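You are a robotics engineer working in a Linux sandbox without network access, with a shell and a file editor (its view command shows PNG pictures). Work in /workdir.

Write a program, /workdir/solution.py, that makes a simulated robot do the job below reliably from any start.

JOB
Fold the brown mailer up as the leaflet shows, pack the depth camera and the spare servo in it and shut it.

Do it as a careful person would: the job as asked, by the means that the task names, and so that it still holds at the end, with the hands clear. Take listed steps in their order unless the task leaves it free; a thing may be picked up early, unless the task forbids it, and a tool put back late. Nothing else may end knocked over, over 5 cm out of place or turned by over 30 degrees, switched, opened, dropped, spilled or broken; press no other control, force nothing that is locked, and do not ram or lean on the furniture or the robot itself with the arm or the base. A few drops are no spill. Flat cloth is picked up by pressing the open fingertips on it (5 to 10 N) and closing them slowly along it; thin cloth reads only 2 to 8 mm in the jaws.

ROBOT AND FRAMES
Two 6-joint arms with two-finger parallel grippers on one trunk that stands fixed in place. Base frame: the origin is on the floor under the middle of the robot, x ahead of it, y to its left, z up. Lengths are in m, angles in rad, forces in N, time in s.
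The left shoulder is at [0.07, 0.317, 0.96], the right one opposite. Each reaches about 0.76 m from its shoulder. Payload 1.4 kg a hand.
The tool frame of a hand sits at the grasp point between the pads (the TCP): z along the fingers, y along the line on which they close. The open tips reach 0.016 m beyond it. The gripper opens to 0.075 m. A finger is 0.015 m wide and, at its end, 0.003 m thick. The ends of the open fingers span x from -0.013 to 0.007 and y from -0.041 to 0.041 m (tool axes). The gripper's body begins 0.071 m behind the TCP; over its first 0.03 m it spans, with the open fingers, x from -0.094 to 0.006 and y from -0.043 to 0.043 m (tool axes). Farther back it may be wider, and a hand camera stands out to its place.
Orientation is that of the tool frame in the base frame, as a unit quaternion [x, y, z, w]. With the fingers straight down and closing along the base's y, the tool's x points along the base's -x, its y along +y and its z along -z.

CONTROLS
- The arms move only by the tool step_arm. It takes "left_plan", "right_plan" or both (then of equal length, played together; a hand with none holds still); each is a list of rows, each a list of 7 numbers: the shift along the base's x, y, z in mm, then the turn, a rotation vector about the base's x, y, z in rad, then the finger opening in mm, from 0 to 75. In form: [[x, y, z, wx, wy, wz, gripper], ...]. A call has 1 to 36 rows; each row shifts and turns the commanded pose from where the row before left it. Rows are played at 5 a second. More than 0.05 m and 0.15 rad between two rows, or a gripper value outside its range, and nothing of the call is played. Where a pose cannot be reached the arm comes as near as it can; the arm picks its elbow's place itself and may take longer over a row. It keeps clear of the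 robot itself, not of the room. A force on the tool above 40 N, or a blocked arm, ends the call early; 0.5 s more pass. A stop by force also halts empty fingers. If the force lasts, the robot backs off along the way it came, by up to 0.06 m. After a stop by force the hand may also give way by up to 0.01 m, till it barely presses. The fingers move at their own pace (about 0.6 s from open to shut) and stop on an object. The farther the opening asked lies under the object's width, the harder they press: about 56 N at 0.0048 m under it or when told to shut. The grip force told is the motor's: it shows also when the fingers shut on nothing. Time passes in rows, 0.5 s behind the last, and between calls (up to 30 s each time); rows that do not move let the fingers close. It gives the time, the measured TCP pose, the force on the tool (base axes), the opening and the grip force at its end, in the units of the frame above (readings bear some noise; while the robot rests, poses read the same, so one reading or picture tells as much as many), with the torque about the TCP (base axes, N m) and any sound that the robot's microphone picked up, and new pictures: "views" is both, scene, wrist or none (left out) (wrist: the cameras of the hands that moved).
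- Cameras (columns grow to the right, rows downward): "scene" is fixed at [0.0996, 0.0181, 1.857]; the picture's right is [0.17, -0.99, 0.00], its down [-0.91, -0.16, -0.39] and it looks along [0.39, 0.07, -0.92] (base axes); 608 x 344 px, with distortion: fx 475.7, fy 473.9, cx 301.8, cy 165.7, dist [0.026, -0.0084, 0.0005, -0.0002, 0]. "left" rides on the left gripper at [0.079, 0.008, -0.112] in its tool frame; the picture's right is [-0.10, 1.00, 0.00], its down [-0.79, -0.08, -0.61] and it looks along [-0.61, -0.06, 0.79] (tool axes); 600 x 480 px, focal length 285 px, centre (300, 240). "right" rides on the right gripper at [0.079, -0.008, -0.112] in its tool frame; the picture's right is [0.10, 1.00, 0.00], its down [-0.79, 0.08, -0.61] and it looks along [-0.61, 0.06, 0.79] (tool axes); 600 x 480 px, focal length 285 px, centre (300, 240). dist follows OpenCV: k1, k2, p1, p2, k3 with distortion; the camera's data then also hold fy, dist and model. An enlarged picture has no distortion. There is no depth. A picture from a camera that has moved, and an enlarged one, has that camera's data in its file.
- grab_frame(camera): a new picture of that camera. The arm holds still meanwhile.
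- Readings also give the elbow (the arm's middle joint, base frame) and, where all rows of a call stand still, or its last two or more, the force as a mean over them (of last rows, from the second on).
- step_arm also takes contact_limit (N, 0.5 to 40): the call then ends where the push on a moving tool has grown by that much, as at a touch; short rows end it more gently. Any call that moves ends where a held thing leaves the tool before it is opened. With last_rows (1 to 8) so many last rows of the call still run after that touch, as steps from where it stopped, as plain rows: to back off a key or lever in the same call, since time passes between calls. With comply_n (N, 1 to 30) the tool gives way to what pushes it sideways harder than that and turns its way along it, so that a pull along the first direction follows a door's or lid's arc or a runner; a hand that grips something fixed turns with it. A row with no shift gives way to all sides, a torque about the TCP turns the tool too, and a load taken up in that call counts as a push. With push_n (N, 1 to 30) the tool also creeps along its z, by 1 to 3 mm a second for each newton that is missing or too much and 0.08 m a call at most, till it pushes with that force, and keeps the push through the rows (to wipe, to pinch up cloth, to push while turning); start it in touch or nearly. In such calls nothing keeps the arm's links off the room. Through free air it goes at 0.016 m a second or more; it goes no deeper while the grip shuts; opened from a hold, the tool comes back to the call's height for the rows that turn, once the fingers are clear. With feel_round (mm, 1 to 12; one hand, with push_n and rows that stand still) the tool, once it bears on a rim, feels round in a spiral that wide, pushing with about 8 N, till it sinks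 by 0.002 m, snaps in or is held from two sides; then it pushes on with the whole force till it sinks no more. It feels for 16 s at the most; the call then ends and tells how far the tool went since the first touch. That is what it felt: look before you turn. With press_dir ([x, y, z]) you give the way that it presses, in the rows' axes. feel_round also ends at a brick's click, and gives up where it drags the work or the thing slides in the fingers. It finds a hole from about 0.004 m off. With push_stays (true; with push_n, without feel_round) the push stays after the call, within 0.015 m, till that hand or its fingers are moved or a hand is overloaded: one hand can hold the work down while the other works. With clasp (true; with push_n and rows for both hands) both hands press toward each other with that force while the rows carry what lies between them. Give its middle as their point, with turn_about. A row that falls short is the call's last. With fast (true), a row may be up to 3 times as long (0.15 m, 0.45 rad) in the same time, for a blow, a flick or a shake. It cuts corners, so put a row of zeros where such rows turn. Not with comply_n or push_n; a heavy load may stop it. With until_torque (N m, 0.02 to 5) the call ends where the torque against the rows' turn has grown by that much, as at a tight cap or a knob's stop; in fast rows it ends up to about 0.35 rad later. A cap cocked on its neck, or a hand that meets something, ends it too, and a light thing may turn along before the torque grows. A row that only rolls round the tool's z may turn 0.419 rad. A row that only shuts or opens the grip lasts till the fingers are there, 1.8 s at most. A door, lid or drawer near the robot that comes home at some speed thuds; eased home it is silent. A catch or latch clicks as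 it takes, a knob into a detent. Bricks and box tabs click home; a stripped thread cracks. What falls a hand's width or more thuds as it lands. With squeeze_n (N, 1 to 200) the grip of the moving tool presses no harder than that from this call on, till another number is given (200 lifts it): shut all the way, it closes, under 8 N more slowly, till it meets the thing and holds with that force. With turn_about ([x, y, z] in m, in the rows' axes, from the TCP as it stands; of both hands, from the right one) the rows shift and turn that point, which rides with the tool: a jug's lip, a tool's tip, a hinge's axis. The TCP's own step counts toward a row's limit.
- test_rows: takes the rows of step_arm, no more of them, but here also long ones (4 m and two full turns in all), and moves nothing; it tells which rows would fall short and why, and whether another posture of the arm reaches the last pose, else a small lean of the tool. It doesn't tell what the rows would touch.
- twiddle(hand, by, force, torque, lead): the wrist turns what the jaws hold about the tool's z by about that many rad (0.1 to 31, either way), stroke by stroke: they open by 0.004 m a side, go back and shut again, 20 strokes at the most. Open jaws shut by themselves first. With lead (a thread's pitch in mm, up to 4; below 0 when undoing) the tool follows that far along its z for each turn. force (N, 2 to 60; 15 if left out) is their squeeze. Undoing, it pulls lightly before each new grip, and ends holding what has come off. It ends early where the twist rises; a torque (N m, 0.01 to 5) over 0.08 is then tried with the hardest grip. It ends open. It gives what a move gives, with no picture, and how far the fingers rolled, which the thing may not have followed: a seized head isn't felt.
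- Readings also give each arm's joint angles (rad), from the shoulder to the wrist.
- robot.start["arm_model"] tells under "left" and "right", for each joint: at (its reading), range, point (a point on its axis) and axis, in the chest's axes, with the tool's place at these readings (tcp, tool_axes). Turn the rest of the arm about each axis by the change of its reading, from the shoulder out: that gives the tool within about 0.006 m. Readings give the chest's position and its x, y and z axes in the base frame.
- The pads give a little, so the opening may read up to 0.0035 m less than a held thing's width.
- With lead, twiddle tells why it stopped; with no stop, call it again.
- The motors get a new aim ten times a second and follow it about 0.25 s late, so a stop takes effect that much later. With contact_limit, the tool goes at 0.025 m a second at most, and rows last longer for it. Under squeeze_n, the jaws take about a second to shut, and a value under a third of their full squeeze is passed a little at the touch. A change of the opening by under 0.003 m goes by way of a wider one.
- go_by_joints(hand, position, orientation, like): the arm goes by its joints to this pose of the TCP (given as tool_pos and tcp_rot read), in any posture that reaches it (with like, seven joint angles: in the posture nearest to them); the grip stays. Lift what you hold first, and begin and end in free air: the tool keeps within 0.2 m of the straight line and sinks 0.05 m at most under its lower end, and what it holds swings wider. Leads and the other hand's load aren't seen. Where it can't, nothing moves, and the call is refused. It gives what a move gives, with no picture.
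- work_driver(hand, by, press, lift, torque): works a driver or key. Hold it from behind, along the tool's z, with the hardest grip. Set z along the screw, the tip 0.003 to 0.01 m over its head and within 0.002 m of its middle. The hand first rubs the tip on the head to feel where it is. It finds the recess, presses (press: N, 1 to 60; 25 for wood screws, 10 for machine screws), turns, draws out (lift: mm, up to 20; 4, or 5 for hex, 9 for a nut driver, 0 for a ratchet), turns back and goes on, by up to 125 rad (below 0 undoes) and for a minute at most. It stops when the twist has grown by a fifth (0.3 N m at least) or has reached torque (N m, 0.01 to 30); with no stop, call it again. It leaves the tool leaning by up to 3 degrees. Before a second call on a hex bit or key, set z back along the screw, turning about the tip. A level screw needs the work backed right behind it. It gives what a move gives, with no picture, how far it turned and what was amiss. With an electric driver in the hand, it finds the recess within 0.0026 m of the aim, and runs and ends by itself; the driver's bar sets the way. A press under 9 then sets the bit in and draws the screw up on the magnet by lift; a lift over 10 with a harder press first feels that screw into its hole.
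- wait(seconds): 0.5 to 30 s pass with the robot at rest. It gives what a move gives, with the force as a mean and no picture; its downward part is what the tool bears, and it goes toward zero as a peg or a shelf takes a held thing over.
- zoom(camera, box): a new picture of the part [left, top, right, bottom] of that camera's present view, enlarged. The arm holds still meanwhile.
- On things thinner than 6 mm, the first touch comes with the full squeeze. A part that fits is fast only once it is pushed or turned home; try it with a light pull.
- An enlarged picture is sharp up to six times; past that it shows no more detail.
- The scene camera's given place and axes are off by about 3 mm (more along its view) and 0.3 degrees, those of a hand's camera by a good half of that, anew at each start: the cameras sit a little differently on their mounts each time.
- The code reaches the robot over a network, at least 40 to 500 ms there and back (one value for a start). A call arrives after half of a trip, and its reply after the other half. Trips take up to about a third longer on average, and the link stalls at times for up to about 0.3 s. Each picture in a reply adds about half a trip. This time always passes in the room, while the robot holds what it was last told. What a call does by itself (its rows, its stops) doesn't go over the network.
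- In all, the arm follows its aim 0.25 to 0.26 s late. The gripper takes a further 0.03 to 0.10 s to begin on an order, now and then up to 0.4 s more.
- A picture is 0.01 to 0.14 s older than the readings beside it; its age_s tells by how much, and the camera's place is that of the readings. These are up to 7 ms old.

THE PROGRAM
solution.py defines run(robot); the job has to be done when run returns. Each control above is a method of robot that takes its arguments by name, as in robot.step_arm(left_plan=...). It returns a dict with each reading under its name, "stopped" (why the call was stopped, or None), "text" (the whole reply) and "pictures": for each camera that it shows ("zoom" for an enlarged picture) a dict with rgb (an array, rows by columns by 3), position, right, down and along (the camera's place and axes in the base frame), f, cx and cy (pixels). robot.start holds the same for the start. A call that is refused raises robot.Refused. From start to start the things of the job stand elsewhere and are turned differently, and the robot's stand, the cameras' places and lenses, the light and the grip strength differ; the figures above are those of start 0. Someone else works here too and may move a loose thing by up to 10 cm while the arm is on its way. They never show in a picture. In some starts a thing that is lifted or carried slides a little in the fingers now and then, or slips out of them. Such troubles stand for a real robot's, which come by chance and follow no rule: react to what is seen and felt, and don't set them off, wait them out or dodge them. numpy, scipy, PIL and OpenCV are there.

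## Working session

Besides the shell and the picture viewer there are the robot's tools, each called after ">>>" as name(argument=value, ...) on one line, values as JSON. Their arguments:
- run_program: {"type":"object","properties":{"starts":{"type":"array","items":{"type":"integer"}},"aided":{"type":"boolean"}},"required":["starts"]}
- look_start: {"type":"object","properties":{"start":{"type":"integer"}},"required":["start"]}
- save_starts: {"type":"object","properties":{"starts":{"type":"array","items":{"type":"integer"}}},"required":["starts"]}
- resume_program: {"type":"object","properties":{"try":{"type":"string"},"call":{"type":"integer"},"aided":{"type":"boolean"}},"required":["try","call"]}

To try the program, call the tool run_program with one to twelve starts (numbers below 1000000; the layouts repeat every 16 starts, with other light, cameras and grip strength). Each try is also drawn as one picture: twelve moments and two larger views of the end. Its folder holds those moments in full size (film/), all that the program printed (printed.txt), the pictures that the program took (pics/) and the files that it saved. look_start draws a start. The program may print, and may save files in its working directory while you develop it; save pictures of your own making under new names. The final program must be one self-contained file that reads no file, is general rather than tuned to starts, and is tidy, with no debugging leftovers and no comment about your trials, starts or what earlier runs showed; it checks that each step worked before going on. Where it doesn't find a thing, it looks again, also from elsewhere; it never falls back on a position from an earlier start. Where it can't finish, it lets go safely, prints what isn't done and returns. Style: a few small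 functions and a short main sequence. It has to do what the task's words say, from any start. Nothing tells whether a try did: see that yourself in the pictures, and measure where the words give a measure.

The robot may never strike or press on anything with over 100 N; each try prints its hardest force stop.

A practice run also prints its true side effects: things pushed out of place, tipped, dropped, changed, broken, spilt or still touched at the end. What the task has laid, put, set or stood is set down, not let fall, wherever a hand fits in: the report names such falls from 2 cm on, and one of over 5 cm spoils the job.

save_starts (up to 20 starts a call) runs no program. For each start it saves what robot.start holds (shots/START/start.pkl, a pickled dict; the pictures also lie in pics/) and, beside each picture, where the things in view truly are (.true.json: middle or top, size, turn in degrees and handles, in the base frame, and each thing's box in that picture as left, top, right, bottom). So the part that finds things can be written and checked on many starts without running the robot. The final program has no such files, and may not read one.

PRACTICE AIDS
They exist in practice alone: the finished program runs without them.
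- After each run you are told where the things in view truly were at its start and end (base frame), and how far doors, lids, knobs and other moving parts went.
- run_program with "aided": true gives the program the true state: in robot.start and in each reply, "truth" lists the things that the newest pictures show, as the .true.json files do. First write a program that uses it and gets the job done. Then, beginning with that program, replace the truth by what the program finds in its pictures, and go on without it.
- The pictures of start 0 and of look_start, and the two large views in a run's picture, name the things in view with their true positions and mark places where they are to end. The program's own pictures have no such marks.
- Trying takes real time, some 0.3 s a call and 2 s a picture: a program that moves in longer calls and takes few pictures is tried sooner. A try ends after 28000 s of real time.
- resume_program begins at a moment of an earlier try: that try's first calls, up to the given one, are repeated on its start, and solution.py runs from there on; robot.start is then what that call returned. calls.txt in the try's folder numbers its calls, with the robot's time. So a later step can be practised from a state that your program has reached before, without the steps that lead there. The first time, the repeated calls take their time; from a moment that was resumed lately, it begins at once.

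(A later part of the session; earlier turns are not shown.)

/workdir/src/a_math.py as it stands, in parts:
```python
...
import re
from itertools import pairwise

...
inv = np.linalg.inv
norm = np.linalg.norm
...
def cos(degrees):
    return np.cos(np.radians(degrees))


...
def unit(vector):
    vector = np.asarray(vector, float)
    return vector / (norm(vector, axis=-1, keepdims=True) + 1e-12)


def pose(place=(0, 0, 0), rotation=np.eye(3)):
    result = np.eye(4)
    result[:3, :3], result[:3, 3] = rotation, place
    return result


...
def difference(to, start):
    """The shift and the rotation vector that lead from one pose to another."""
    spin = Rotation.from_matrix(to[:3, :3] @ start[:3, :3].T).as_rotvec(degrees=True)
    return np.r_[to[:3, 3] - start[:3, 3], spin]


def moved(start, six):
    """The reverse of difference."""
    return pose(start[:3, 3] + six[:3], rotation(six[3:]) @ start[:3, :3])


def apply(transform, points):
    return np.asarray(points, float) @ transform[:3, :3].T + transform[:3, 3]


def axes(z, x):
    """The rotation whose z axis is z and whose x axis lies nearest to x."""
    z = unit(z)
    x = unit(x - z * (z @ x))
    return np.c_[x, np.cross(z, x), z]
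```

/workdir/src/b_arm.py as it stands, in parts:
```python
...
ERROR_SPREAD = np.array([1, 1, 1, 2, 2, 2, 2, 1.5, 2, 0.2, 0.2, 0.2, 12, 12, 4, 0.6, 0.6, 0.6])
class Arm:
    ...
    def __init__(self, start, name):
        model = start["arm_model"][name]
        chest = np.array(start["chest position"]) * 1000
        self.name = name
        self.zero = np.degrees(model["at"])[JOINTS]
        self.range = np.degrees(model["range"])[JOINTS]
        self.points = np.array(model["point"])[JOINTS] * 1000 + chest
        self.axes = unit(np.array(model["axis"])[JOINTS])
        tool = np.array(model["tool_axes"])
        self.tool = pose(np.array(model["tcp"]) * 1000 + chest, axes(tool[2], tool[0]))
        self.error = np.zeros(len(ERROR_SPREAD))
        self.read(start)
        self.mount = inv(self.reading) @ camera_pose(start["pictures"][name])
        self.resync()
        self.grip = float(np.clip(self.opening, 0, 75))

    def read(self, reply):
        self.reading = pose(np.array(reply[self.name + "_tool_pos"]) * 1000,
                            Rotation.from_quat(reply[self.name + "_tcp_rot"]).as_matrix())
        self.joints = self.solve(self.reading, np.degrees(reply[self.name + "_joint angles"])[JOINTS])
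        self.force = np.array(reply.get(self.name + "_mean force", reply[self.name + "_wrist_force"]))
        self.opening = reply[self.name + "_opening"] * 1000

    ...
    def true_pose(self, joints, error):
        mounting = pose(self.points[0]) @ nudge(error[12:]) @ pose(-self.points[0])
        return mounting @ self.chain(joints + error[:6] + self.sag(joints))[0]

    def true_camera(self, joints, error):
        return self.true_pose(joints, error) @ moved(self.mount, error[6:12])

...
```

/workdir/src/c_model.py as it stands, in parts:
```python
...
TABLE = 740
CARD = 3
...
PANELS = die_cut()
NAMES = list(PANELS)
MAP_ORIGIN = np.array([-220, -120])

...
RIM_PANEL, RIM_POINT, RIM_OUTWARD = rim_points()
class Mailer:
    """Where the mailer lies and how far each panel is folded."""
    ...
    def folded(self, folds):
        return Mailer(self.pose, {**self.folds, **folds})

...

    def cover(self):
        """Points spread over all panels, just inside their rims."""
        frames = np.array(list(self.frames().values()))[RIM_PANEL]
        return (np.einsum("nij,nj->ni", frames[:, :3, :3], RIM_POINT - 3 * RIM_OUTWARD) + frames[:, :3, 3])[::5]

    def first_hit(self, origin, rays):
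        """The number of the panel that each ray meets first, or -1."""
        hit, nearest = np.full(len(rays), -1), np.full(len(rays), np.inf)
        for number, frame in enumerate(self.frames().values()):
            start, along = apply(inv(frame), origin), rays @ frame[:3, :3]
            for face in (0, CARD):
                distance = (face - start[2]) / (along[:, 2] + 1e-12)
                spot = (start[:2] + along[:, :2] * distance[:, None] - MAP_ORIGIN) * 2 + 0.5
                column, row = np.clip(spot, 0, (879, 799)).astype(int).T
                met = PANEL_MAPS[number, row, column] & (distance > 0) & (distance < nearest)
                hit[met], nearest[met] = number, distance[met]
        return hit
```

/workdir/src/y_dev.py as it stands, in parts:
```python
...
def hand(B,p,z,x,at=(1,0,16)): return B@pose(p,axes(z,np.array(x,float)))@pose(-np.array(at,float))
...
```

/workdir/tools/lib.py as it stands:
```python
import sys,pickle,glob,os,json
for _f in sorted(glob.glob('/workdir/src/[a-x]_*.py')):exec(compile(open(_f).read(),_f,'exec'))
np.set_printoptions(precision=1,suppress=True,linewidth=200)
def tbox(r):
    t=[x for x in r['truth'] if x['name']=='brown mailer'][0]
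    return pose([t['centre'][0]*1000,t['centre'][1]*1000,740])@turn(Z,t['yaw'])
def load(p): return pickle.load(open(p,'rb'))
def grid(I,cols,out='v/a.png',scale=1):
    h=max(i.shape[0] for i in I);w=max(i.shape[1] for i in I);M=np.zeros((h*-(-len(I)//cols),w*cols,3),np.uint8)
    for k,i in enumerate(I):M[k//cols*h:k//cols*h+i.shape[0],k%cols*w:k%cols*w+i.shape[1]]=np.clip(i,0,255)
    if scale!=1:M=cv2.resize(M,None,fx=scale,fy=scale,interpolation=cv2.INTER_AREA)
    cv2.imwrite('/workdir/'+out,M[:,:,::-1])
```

View /workdir/v/a.png

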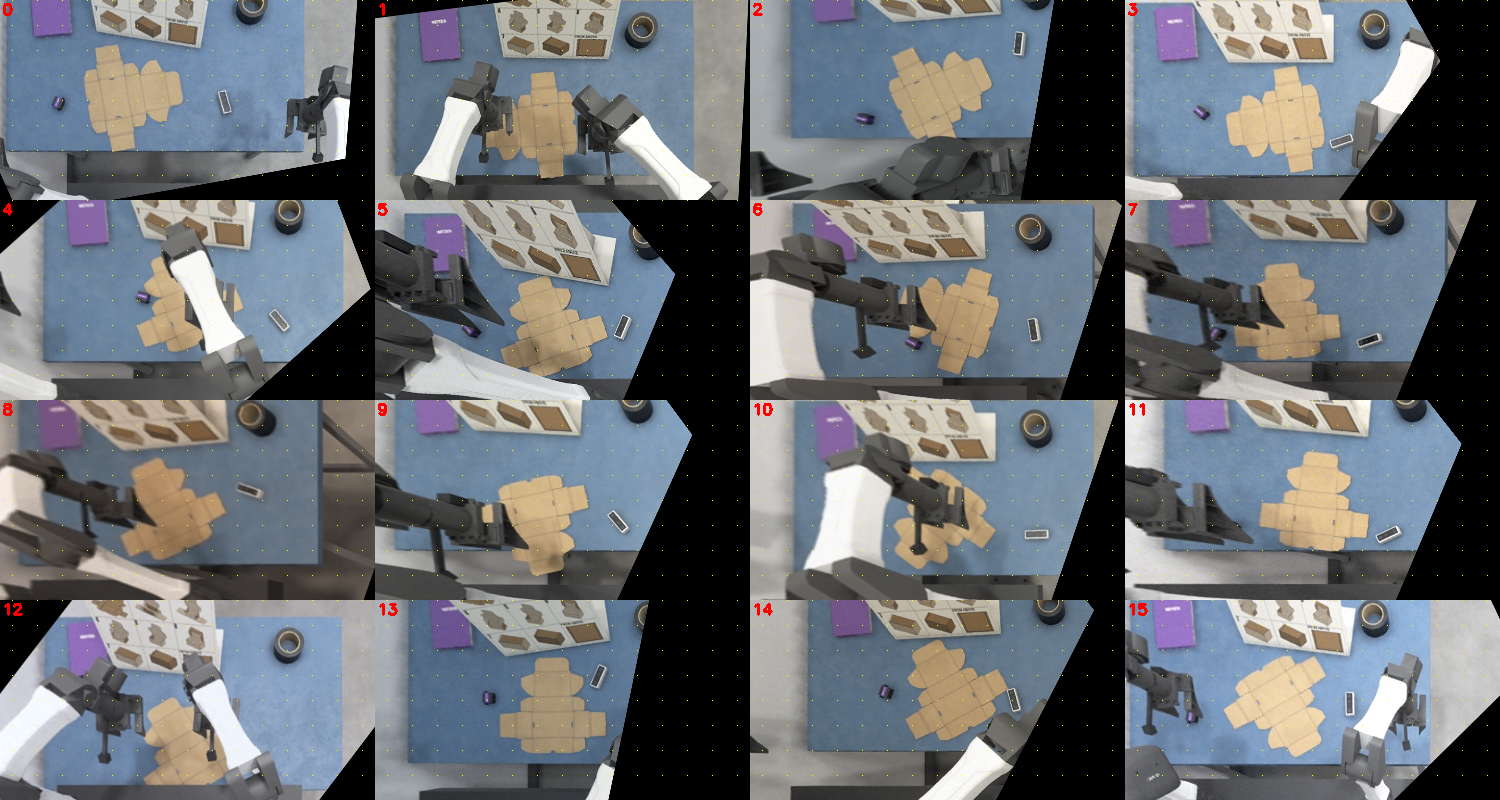

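```bash
cd /workdir && cat > src/d_vision.py <<'EOF'


# ---------------------------------------------------------------- seeing

def block(low, high):
    """The corners of a cuboid."""
    return np.array(list(product(*zip(low, high))), float)


FINGER = np.array([(9, 34, 19), (-7, 34, 19), (9, 44, 19), (-60, 34, -35), (9, 34, -62), (9, 63, -48), (9, 63, -62)])
OPEN_HAND = [FINGER, FINGER * (1, -1, 1), block((-90, -52, -110), (8, 52, -48))]


def camera_pose(picture):
    return pose(np.array(picture["position"]) * 1000, axes(picture["along"], np.array(picture["right"])))


def sample(image, pixels):
    pixels = pixels.astype(np.float32)
    return cv2.remap(image, pixels[..., 0], pixels[..., 1], cv2.INTER_LINEAR)


class View:
    """A picture from an open hand. warmth is about 1 on card, -1 on the table and 0 on grey."""

    def __init__(self, picture, place, tool):
        self.pose = place
        self.focal = np.array([picture["f"], picture.get("fy", picture["f"])])
        self.centre = np.array([picture["cx"], picture["cy"]]) - 0.5
        self.bend = np.array(picture.get("dist", (0, 0)))[:2]
        self.rgb = cv2.GaussianBlur(picture["rgb"].astype(np.float32), (0, 0), 0.7)
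        self.clear = 1 - self.mask([apply(tool, part) for part in OPEN_HAND])
        red, green, blue = cv2.split(cv2.GaussianBlur(self.rgb, (0, 0), 0.8))
        hue = (red - blue) / (red + blue + 20)
        cold = np.median(np.r_[hue[hue < -0.09], np.full(2000, -0.17)])
        warm = np.median(np.r_[hue[hue > cold + 0.27], np.full(2000, cold + 0.35)])
        self.warmth = (2 * (hue - cold) / min(warm - cold, 0.38) - 1).astype(np.float32)
        self.card = np.clip(3 * (self.warmth - 0.45), -1, 1) * self.clear
        self.purple = np.clip(10 * (red + blue - 2 * green) / (red + blue + 20) - 1.2, -1, 1) * self.clear
        self.foreign = np.maximum(np.clip(2.2 - 4 * abs(self.warmth), -1, 1) * self.clear, self.purple)

    def project(self, points, place=None):
        local = apply(inv(self.pose if place is None else place), points)
        flat = local[..., :2] / np.maximum(local[..., 2:], 10)
        square = np.minimum((flat ** 2).sum(-1, keepdims=True), 1)
        return flat * (1 + self.bend[0] * square + self.bend[1] * square ** 2) * self.focal + self.centre

    def rays(self, pixels):
        flat = (np.asarray(pixels, float) - self.centre) / self.focal
        square = np.minimum((flat ** 2).sum(-1, keepdims=True), 1)
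        flat = flat / (1 + self.bend[0] * square + self.bend[1] * square ** 2)
        return unit(np.concatenate([flat, np.ones_like(square)], -1) @ self.pose[:3, :3].T)

    def on_table(self, pixels):
        rays, eye = self.rays(pixels), self.pose[:3, 3]
        return eye + rays * (TABLE - eye[2]) / np.minimum(rays[..., 2:], -0.01)

    def mask(self, solids, place=None):
        """The pixels that convex solids cover, each given by its corners."""
        mask = np.zeros(self.rgb.shape[:2], np.uint8)
        corners = np.round(self.project(np.concatenate(solids), place) * 8).astype(np.int32)
        for part in np.split(corners, np.cumsum([len(solid) for solid in solids[:-1]], dtype=int)):
            cv2.fillConvexPoly(mask, cv2.convexHull(part), 1, shift=3)
        return mask

    def covered(self, layer, solids, place=None):
        mask = self.mask(solids, place)
        return cv2.mean(layer, mask)[0] * cv2.countNonZero(mask)

    def misfit(self, layer, solids):
        """The share of pixels, just inside or just outside the solids' outline, that belie it."""
        mask = self.mask(solids)
        grown, shrunk = ([change(mask, np.ones((size, size))) for size in (5, 15)] for change in (cv2.dilate, cv2.erode))
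        inside, outside = layer[shrunk[0] > shrunk[1]], layer[grown[1] > grown[0]]
        return max(((band < -0.5).sum() + 3) / (np.count_nonzero(band) + 3) for band in (inside, -outside))


def climb(score, steps, levels=4):
    """The highest score, and the change that gives it, found from no change in steps that halve."""
    change = np.zeros(len(steps))
    best = score(change)
    for level in range(levels):
        before = None
        while best != before:
            before = best
            for step in np.r_[np.diag(steps), -np.diag(steps)] / 2 ** level:
                while (value := score(change + step)) > best:
                    best, change = value, change + step
    return best, change


def slid(place, change):
    """A pose shifted over the table and turned about the vertical."""
    return moved(place, np.array([change[0], change[1], 0, 0, 0, change[2]]))


def settle(score, places, step):
    """The pose with the highest score that can be reached from any of the places."""
    tries = [(*climb(lambda change: score(slid(place, change)), (step, step, 8)), place) for place in places]
    _, change, place = max(tries, key=lambda result: result[0])
    return slid(place, change)


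class Outline:
    """Those points of the mailer's rims that have no card behind them, and where a picture has them."""

    def __init__(self, view, mailer, reach):
        self.view, eye = view, view.pose[:3, 3]
        frames = np.array(list(mailer.frames().values()))
        upper = np.array([apply(inv(frame), eye)[2] > CARD / 2 for frame in frames])
        self.panel, self.point = RIM_PANEL, RIM_POINT + np.outer(upper[RIM_PANEL], Z * CARD)
        pixel = view.project(self.places(frames))
        along = unit(view.project(self.places(frames, np.cross(Z, RIM_OUTWARD))) - pixel)
        normal = np.c_[along[:, 1], -along[:, 0]]
        normal *= np.sign(((view.project(self.places(frames, RIM_OUTWARD)) - pixel) * normal).sum(1))[:, None]
        other_face = view.project(self.places(frames, np.outer(1 - 2 * upper[RIM_PANEL], Z * CARD)))
        cut = np.clip(((other_face - pixel) * normal).sum(1), 0, 15)
        offset, kept = self.search(pixel, normal, cut, reach)
        kept &= mailer.first_hit(eye, view.rays(pixel - 3 * normal)) == self.panel
        kept &= mailer.first_hit(eye, view.rays(pixel + (cut + 5)[:, None] * normal)) < 0
        self.panel, self.point, self.normal = self.panel[kept], self.point[kept], normal[kept]
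        self.pixel = (pixel + normal * offset[:, None])[kept]

    def places(self, frames, offset=0):
        frames = frames[self.panel]
        return np.einsum("nij,nj->ni", frames[:, :3, :3], self.point + offset) + frames[:, :3, 3]

    def search(self, pixel, normal, cut, reach):
        """Along each normal, the step from card to the background or to the dark cut edge before it."""
        view, steps = self.view, np.arange(-reach - 1, reach + 1.1, 0.5)
        line = pixel[:, None] + normal[:, None] * steps[:, None]
        beyond = line + (cut + 4)[:, None, None] * normal[:, None]
        red, _, blue = np.moveaxis(sample(view.rgb, line), -1, 0)
        lit = sample(view.rgb, line - 2.5 * normal[:, None])[..., 0] > 1.25 * sample(view.rgb, beyond)[..., 0]
        fall = -np.where((cut[:, None] > 1.5) & lit, np.gradient(red, axis=1), np.gradient(1.5 * (red - blue), axis=1))
        fits = (sample(view.card, line - 2.5 * normal[:, None]) > 0) & (sample(view.card, beyond) < -0.5)
        best = (fall * fits)[:, 1:-1].argmax(1) + 1
        before, peak, after = (fall[np.arange(len(best)), best + shift] for shift in (-1, 0, 1))
        fine = np.clip((before - after) / np.minimum(2 * (before - 2 * peak + after), -1e-6), -1, 1)
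        return steps[best] + fine / 2, (peak > 3) & fits[np.arange(len(best)), best]

    def misses(self, frames, place=None):
        return ((self.view.project(self.places(frames), place) - self.pixel) * self.normal).sum(1)


def agreement(mailer, views):
    solids = mailer.solids()
    return sum(view.covered(view.card, solids) for view in views)


def seek(mailer, views, shift=0, spin=0):
    """The mailer moved to where it covers most card, sought from starts up to a shift and a spin away."""
    def score(place):
        return agreement(Mailer(place, mailer.folds), views)

    line = np.arange(-shift, shift + 1, 50)
    places = [slid(mailer.pose, change) for change in product(line, line, np.arange(-spin, spin + 1, 20))]
    return Mailer(settle(score, sorted(places, key=score)[-6:], 16), mailer.folds)


def scan(mailer, views, name):
    """The mailer with that fold changed, if the pictures clearly speak for another angle."""
    expected = mailer.folds[name]
    angles = expected + np.arange(-170, 61, 10)
    best = max(angles[(angles > -35) & (angles < 125)],
               key=lambda angle: agreement(mailer.folded({name: angle}), views) - 5 * abs(angle - expected))
    return mailer.folded({name: best})


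def refit(mailer, views, loose):
    """The mailer moved on the table, and its loose panels turned, to match the edges in the pictures."""
    def changed(change):
        folds = {name: mailer.folds[name] + angle for name, angle in zip(loose, change[3:])}
        return Mailer(slid(mailer.pose, change), {**mailer.folds, **folds})

    def misses(change):
        frames = np.array(list(changed(change).frames().values()))
        return np.concatenate([change / 12] + [outline.misses(frames) for outline in outlines])

    change = np.zeros(3 + len(loose))
    for reach in (14, 8, 5, 4):
        outlines = [Outline(view, changed(change), reach) for view in views]
        change = least_squares(misses, change, loss="cauchy", f_scale=reach / 6, ftol=1e-4).x
    return changed(change)


def interpret(mailer, views, doubtful):
    """The mailer as the pictures show it, and how badly that fits them."""
    loose = [name for name in NAMES[1:5] if name in doubtful or mailer.folds[name] or mailer.folds["back"]]
    loose += [name for name in doubtful if name not in loose]
    for shift, spin in ((0, 0), (150, 60)):
        seen = seek(mailer, views, shift, spin)
        for name in [*doubtful, *doubtful]:
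            seen = seek(scan(seen, views, name), views)
        seen = refit(seen, views, loose)
        misfit = np.mean([view.misfit(view.card, seen.solids()) for view in views])
        if misfit < GOOD_FIT:
            break
    return seen, misfit


GOOD_FIT = 0.12


def locate_camera(view, blank):
    """Correct a view's pose by the blank's outline; give the covariance of the result, or None."""
    start, solids, frames = view.pose, blank.solids(), np.array(list(blank.frames().values()))
    layer = np.where(view.foreign > 0, 0, view.card)
    change = np.r_[0, 0, 0, climb(lambda spin: view.covered(layer, solids, moved(start, np.r_[0, 0, 0, spin]))
                                  - 10 * spin @ spin, (2, 2, 2), 3)[1]]
    for reach in (30, 15, 8, 5, 4):
        view.pose = moved(start, change)
        outline = Outline(view, blank, reach)
        if len(outline.panel) < 40:
            return None
        fit = least_squares(lambda six: np.r_[outline.misses(frames, moved(start, six)), six[:3] / 30, six[3:] / 10],
                            change, loss="cauchy", f_scale=reach / 8)
        change = fit.x
    view.pose = moved(start, change)
    return inv(fit.jac.T @ fit.jac) if np.median(abs(fit.fun)) < 0.45 else None


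def learn_errors(arms, surveys):
    """Fit the arms' errors, and where the blank lay in each survey, to all sightings of it.

    A sighting is an arm, its joint angles, its camera's pose relative to the blank and a weight matrix.
    Gives the blank's pose in the last survey, and how far each sighting in that survey is off.
    """
    def misses(values):
        errors, changes = values[:36].reshape(2, -1), values[36:].reshape(-1, 3)
        return np.concatenate([*errors / ERROR_SPREAD] + [
            weight @ difference(arm.true_camera(joints, errors[arms.index(arm)]), slid(place, change) @ seen)
            for (place, sightings), change in zip(surveys, changes) for arm, joints, seen, weight in sightings])

    fit = least_squares(misses, np.r_[arms[0].error, arms[1].error, np.zeros(3 * len(surveys))],
                        x_scale="jac", loss="soft_l1", f_scale=2.5, ftol=1e-4)
    for arm, error in zip(arms, fit.x[:36].reshape(2, -1)):
        arm.error, arm.aim = error, arm.true_pose(arm.aim_joints, error)
    place, sightings = surveys[-1]
    return slid(place, fit.x[-3:]), norm(fit.fun.reshape(-1, 6)[-len(sightings):], axis=1)


def table_edge(views):
    """How far ahead of the robot the table begins."""
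    pixels = np.mgrid[10:590:4, 10:300:4].T
    places = np.concatenate([view.on_table(pixels) for view in views])
    foreign = np.concatenate([sample(view.foreign, pixels) for view in views])
    known = (abs(places[..., 1]) < 400) & (foreign != 0)
    return max(range(150, 400, 5), key=lambda x: (foreign[known & (places[..., 0] < x)] - 0.4).sum())
EOF
python3 - <<'EOF'
s=open('/workdir/src/c_model.py').read()
a=s.index('    def cover(self)');b=s.index('    def first_hit')
s=s[:a]+'''    def solids(self):
        """The corners of each panel."""
        return [apply(frame, CORNERS[name]) for name, frame in self.frames().items()]

    def middle(self):
        """The point on the table around which the card is spread."""
        return apply(self.pose, 40 * cos(self.folds["back"]) * Y)

'''+s[b:]
s=s.replace('MAP_ORIGIN =','CORNERS = {name: np.array([(x, y, CARD / 2) for x, y in panel[3]]) for name, panel in PANELS.items()}\nMAP_ORIGIN =')
open('/workdir/src/c_model.py','w').write(s)
s=open('/workdir/src/a_math.py').read()
s=s.replace('from itertools import pairwise','from collections import namedtuple\nfrom itertools import pairwise, product')
open('/workdir/src/a_math.py','w').write(s)
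EOF
cat >> tools/lib.py <<'EOF'
def RV(r): return View(r['pic'],r['pose'],r['tool'])
def overlay(v,solids,hand=True):
    im=np.clip(v.rgb,0,255).astype('u1').copy()
    for s in solids:cv2.polylines(im,[cv2.convexHull(np.round(v.project(s)*8).astype('i4'))],1,(255,0,0),1,cv2.LINE_AA,3)
    if hand:cv2.drawContours(im,cv2.findContours(1-v.clear,1,1)[0],-1,(0,255,0),1)
    return im
EOF
cat > tools/v1.py <<'EOF'
exec(open('/workdir/tools/lib.py').read())
import time
rng=np.random.default_rng(0);I=[]
for run in('038','040','043','046'):
    R=[r for r in load(glob.glob('runs/%s*/rec.pkl'%run)[0]) if 'M' in r]
    for k in range(0,len(R),3):
        V=[RV(r) for r in R[k:k+2]];M=Mailer(*R[k]['M']);t=time.time()
        M0=Mailer(slid(M.pose,rng.normal(size=3)*(15,15,6)),M.folds)
        S,mf=interpret(M0,V,[])
        print(run,k//3,difference(S.pose,M.pose)[[0,1,5]],*['%s %.0f/%.0f'%(n,S.folds[n],M.folds[n]) for n in NAMES[1:5]],'mf %.3f t %.1f'%(mf,time.time()-t))
        if (run,k//3) in(('038',3),):I+=[overlay(v,S.solids()) for v in V]
grid(I,2)
EOF
python3 tools/v1.py
```

```text
038 0 [-2.2  1.8 -0.2] front 15/15 back 74/86 lid 0/0 flap 19/19 mf 0.015 t 0.3
038 1 [-1.7  0.6 -0.3] front 95/91 back 80/84 lid 0/0 flap 19/19 mf 0.002 t 0.3
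038 2 [-1.  -0.2  0.4] front 87/90 back 80/84 lid 5/0 flap 11/11 mf 0.026 t 0.3
038 3 [-1.7  0.1  0.2] front 84/86 back 69/69 lid 4/0 flap 11/11 mf 0.007 t 0.3
038 4 [-1.3 -2.2  0.7] front 86/87 back 72/71 lid 0/0 flap 11/11 mf 0.015 t 0.3
040 0 [-1.7 -0.8  0.6] front 85/87 back 79/78 lid -2/0 flap 11/11 mf 0.005 t 0.3
040 1 [-2.   0.   0.1] front 84/87 back 81/81 lid -1/0 flap 11/11 mf 0.003 t 0.3
040 2 [-2.  -2.2 -0. ] front 83/85 back 88/87 lid 3/5 flap 12/12 mf 0.015 t 0.3
040 3 [-2.7  2.4  1.9] front 83/86 back 88/87 lid 1/5 flap 12/12 mf 0.008 t 0.3
043 0 [-1.4  0.7  0.7] front 86/87 back 93/91 lid -12/0 flap 11/11 mf 0.003 t 0.3
043 1 [-1.4  0.8  0.6] front 87/87 back 86/88 lid -0/0 flap 11/11 mf 0.003 t 0.3
046 0 [-2.9 -1.5  0. ] front 87/87 back 82/82 lid -2/1 flap 20/20 mf 0.016 t 0.4
046 1 [-0.7 -0.   0.3] front 86/87 back 83/82 lid 1/1 flap 10/10 mf 0.006 t 0.3
046 2 [-1.   0.5  0. ] front 83/87 back 83/82 lid 1/1 flap 10/10 mf 0.008 t 0.3
046 3 [-0.8 -0.7  1.6] front 87/88 back 78/82 lid 19/-4 flap 57/57 mf 0.018 t 0.4
046 4 [-1.8  0.4 -0.1] front 87/88 back 89/91 lid 54/50 flap 62/62 mf 0.003 t 0.3
```

View /workdir/v/a.png

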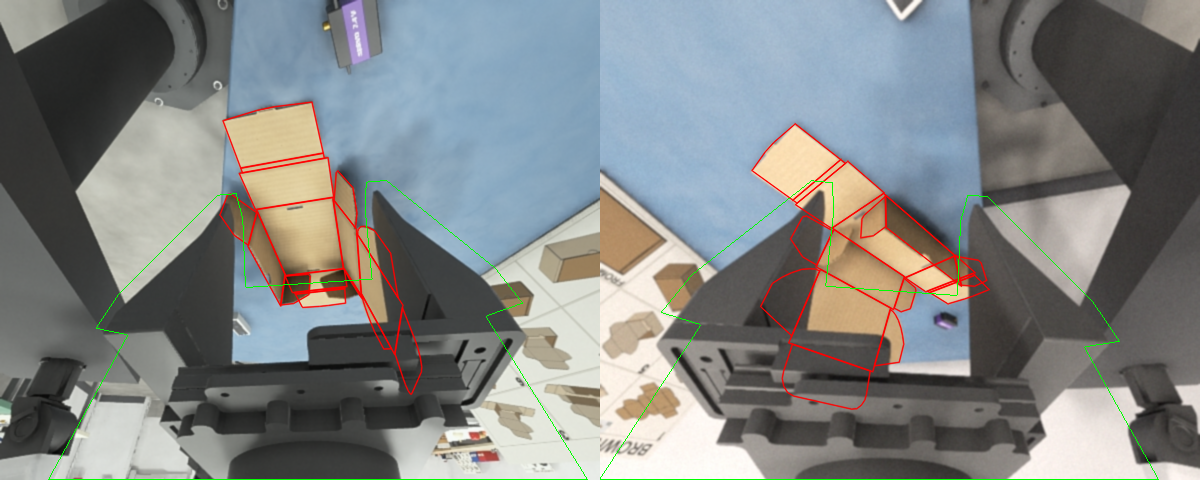

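```bash
cd /workdir && ls && wc -l src/* exp/* tools/* && cat src/a_math.py src/b_arm.py
```

```text
calib.pkl
exp
old
pics
runs
shots
solution.py
src
start0
tools
v
    86 src/a_math.py
   167 src/b_arm.py
   120 src/c_model.py
   249 src/d_vision.py
    33 src/e_hands.py
   226 src/f_steps.py
    83 src/h_close.py
   107 src/y_dev.py
    13 exp/body.py
    21 exp/cal.py
    19 exp/e1.py
    28 exp/e10.py
    20 exp/e11.py
    45 exp/e2.py
    28 exp/e3.py
    18 exp/e4.py
    18 exp/e5.py
    14 exp/e6.py
    23 exp/e7.py
    11 exp/e8.py
     3 exp/e9.py
    10 tools/build.py
    56 tools/calib.py
    22 tools/calib2.py
     5 tools/d1.py
     6 tools/d2.py
     9 tools/d3.py
     6 tools/d4.py
    33 tools/dry.py
     1 tools/last.sh
    18 tools/lib.py
    15 tools/mont.py
    17 tools/p1.py
    21 tools/p2.py
     6 tools/p3.py
     9 tools/p4.py
     6 tools/p5.py
    15 tools/p6.py
    14 tools/p7.py
    28 tools/p8.py
   105 tools/plan.py
    26 tools/rect.py
    13 tools/t1.py
    11 tools/t2.py
    15 tools/top.py
    12 tools/v1.py
  1811 total
"""Folds the mailer, packs the depth camera and the servo, and shuts the lid.

Lengths are in mm and angles in degrees. Poses are 4 x 4 matrices.
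"""
import re
from collections import namedtuple
from itertools import pairwise, product

import cv2
import numpy as np
from scipy.optimize import least_squares
from scipy.spatial.transform import Rotation

X, Y, Z = np.eye(3)
inv = np.linalg.inv
norm = np.linalg.norm


class Failed(Exception):
    """A step could not be done."""


# ---------------------------------------------------------------- geometry

def sin(degrees):
    return np.sin(np.radians(degrees))


def cos(degrees):
    return np.cos(np.radians(degrees))


def heading(vector):
    return np.degrees(np.arctan2(vector[1], vector[0]))


def wrap(degrees, period=360):
    return (degrees + period / 2) % period - period / 2


def unit(vector):
    vector = np.asarray(vector, float)
    return vector / (norm(vector, axis=-1, keepdims=True) + 1e-12)


def pose(place=(0, 0, 0), rotation=np.eye(3)):
    result = np.eye(4)
    result[:3, :3], result[:3, 3] = rotation, place
    return result


def rotation(vector):
    """The rotation matrix of a rotation vector in degrees."""
    return cv2.Rodrigues(np.radians(np.asarray(vector, float)))[0]


def turn(axis, degrees, about=(0, 0, 0)):
    matrix = rotation(unit(axis) * degrees)
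    return pose(about - matrix @ about, matrix)


def nudge(six):
    """The pose made of three shifts and a rotation vector."""
    return pose(six[:3], rotation(six[3:]))


def difference(to, start):
    """The shift and the rotation vector that lead from one pose to another."""
    spin = Rotation.from_matrix(to[:3, :3] @ start[:3, :3].T).as_rotvec(degrees=True)
    return np.r_[to[:3, 3] - start[:3, 3], spin]


def moved(start, six):
    """The reverse of difference."""
    return pose(start[:3, 3] + six[:3], rotation(six[3:]) @ start[:3, :3])


def apply(transform, points):
    return np.asarray(points, float) @ transform[:3, :3].T + transform[:3, 3]


def axes(z, x):
    """The rotation whose z axis is z and whose x axis lies nearest to x."""
    z = unit(z)
    x = unit(x - z * (z @ x))
    return np.c_[x, np.cross(z, x), z]


# ---------------------------------------------------------------- arms

TIP = np.array([1.2, 0, 16])
JOINTS = [0, 1, 3, 4, 5, 6]
LINK_MASSES = (1.3, 0.9, 0.45, 0.35, 0.6)
SAG_PER_NM = np.array([0, 0.07, 0.13, 0.35, 0.35, 0])
GIVE_PER_NM = np.array([0.17, 0.17, 0.17, 2.1, 3.2, 5.7])
# Usual size of an arm's errors: joint zeros, camera mount, arm mount.
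ERROR_SPREAD = np.array([1, 1, 1, 2, 2, 2, 2, 1.5, 2, 0.2, 0.2, 0.2, 12, 12, 4, 0.6, 0.6, 0.6])


class Arm:
    """One arm: the model that the robot reports, and that model's errors as learnt from pictures."""

    def __init__(self, start, name):
        model = start["arm_model"][name]
        chest = np.array(start["chest position"]) * 1000
        self.name = name
        self.zero = np.degrees(model["at"])[JOINTS]
        self.range = np.degrees(model["range"])[JOINTS]
        self.points = np.array(model["point"])[JOINTS] * 1000 + chest
        self.axes = unit(np.array(model["axis"])[JOINTS])
        tool = np.array(model["tool_axes"])
        self.tool = pose(np.array(model["tcp"]) * 1000 + chest, axes(tool[2], tool[0]))
        self.error = np.zeros(len(ERROR_SPREAD))
        self.read(start)
        self.mount = inv(self.reading) @ camera_pose(start["pictures"][name])
        self.resync()
        self.grip = float(np.clip(self.opening, 0, 75))

    def read(self, reply):
        self.reading = pose(np.array(reply[self.name + "_tool_pos"]) * 1000,
                            Rotation.from_quat(reply[self.name + "_tcp_rot"]).as_matrix())
        self.joints = self.solve(self.reading, np.degrees(reply[self.name + "_joint angles"])[JOINTS])
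        self.force = np.array(reply.get(self.name + "_mean force", reply[self.name + "_wrist_force"]))
        self.opening = reply[self.name + "_opening"] * 1000

    def resync(self):
        """Take the measured pose as the commanded one, as the robot does after a stop."""
        self.command, self.aim_joints, self.aim = self.reading, self.joints, self.pose

    def chain(self, joints):
        """The tool's pose and each joint's point and axis at these joint angles."""
        frame, points, directions = np.eye(4), [], []
        for point, axis, angle in zip(self.points, self.axes, joints - self.zero):
            points.append(apply(frame, point))
            directions.append(frame[:3, :3] @ axis)
            frame = frame @ turn(axis, angle, point)
        return frame @ self.tool, np.array(points), np.array(directions)

    def solve(self, target, joints):
        """The joint angles, near the given ones, at which the model puts the tool at the target."""
        scale = np.r_[np.full(3, np.degrees(1 / 200)), np.ones(3)]
        for _ in range(40):
            tool, points, directions = self.chain(joints)
            miss = difference(target, tool) * scale
            if abs(miss).max() < 0.005:
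                break
            jacobian = np.r_[np.cross(directions, tool[:3, 3] - points).T / 200, directions.T]
            step = np.linalg.solve(jacobian.T @ jacobian + 1e-3 * np.eye(6), jacobian.T @ miss)
            joints = joints + step * min(1, 25 / abs(step).max())
        return joints

    def within_range(self, joints):
        """The joint angles cut to their ranges; the tool's attitude yields, the place of its tips doesn't."""
        low, high = (self.range + (2, -2)).T
        tips = apply(self.chain(joints)[0], TIP)
        for _ in range(5):
            if (joints > high).any() or (joints < low).any():
                joints = self.solve(tip_at(tips, self.chain(joints.clip(low, high))[0][:3, :3]), joints)
        return joints.clip(low, high)

    def sag(self, joints):
        """How far the joints give under the arm's weight, which the motors don't see."""
        tool, points, directions = self.chain(joints)
        centres = [points[1:3].mean(0), points[2:4].mean(0), points[4], points[5], apply(tool, (-44, 0, -90))]
        torque = np.zeros(6)
        for link, (centre, mass) in enumerate(zip(centres, LINK_MASSES), 2):
            torque[:link] += mass * 9.81e-3 * (np.cross(Z, centre - points) * directions).sum(1)[:link]
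        return torque * SAG_PER_NM

    def true_pose(self, joints, error):
        mounting = pose(self.points[0]) @ nudge(error[12:]) @ pose(-self.points[0])
        return mounting @ self.chain(joints + error[:6] + self.sag(joints))[0]

    def true_camera(self, joints, error):
        return self.true_pose(joints, error) @ moved(self.mount, error[6:12])

    @property
    def pose(self):
        return self.true_pose(self.joints, self.error)

    def pushing(self, target, force, finger=0):
        """The aim at which the soft joints leave the tool at the target while its tips exert a force."""
        tool, points, directions = self.chain(self.solve(target, self.aim_joints))
        torque = np.cross(directions, apply(tool, TIP + finger * Y) - points) @ force / 1000
        give = torque * (GIVE_PER_NM + SAG_PER_NM)
        return moved(target, np.r_[np.radians(give) @ np.cross(directions, tool[:3, 3] - points), give @ directions])

    def row_to(self, target, grip):
        """The step_arm row that takes the true tool from its last aim to the target."""
        mounting = pose(self.points[0]) @ nudge(self.error[12:]) @ pose(-self.points[0])
        joints = self.solve(inv(mounting) @ target, self.aim_joints) - self.error[:6]
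        joints = self.within_range(joints - self.sag(joints))
        for _ in range(30):
            command = self.chain(joints)[0]
            step = difference(command, self.command)
            if norm(step[:3]) < 49 and norm(step[3:]) < 8.5:
                break
            joints = 0.8 * joints + 0.2 * self.aim_joints
        self.command, self.aim_joints, self.aim, self.grip = command, joints, target, grip
        return [*map(float, step[:3]), *map(float, np.radians(step[3:])), float(grip)]


class Rig:
    """Both arms and the cameras."""

    heard = ""

    def __init__(self, robot):
        self.robot = robot
        self.left, self.right = self.arms = Arm(robot.start, "left"), Arm(robot.start, "right")

    def arm(self, side):
        return self.right if side > 0 else self.left

    def move(self, paths, speed=30, spin=7, rest=0, **options):
        """Lead the arms along their paths, side by side.

        A path is a list of poses, each alone or paired with a finger opening.
        speed and spin are the largest shift and turn of a row; rest adds rows that stand still.
        """
        rows = {arm: [] for arm in paths}
        last = {arm: (arm.aim, arm.grip) for arm in paths}
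        for index in range(max(map(len, paths.values()))):
            stops = {arm: path[min(index, len(path) - 1)] for arm, path in paths.items()}
            stops = {arm: stop if isinstance(stop, tuple) else (stop, last[arm][1]) for arm, stop in stops.items()}
            steps = {arm: difference(stops[arm][0], last[arm][0]) for arm in paths}
            count = max(int(max(norm(step[:3]) / speed, norm(step[3:]) / spin) + 0.999) or 1 for step in steps.values())
            for arm, (start, grip) in last.items():
                rows[arm] += [(moved(start, steps[arm] * part), grip + (stops[arm][1] - grip) * part)
                              for part in np.arange(1, count + 1) / count]
            last = stops
        for arm in paths:
            rows[arm] += [last[arm]] * rest
        for first in range(0, max(map(len, rows.values())), 36):
            self.play({arm: rows[arm][first:first + 36] for arm in paths}, options)

    def play(self, rows, options):
        plans = {arm.name + "_plan": [arm.row_to(*row) for row in rows[arm]] for arm in rows}
        self.reply = self.robot.step_arm(**plans, **options)
        self.heard += " ".join(re.findall("heard: .*", self.reply["text"]))
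        for arm in self.arms:
            arm.read(self.reply)
        if self.reply["stopped"] or "out of reach" in self.reply["text"]:
            for arm in rows:
                arm.resync()
            if "left the tool" not in self.reply["text"]:
                raise Failed(self.reply["stopped"] or "a pose is out of reach")
            done = max(int(re.search(r"row (\d+)", self.reply["text"])[1]) - 2, 0)
            self.move({arm: rows[arm][done:] for arm in rows}, **options)

    def look(self, arm):
        picture = self.robot.grab_frame(camera=arm.name)["pictures"][arm.name]
        return View(picture, arm.true_camera(arm.joints, arm.error))
```

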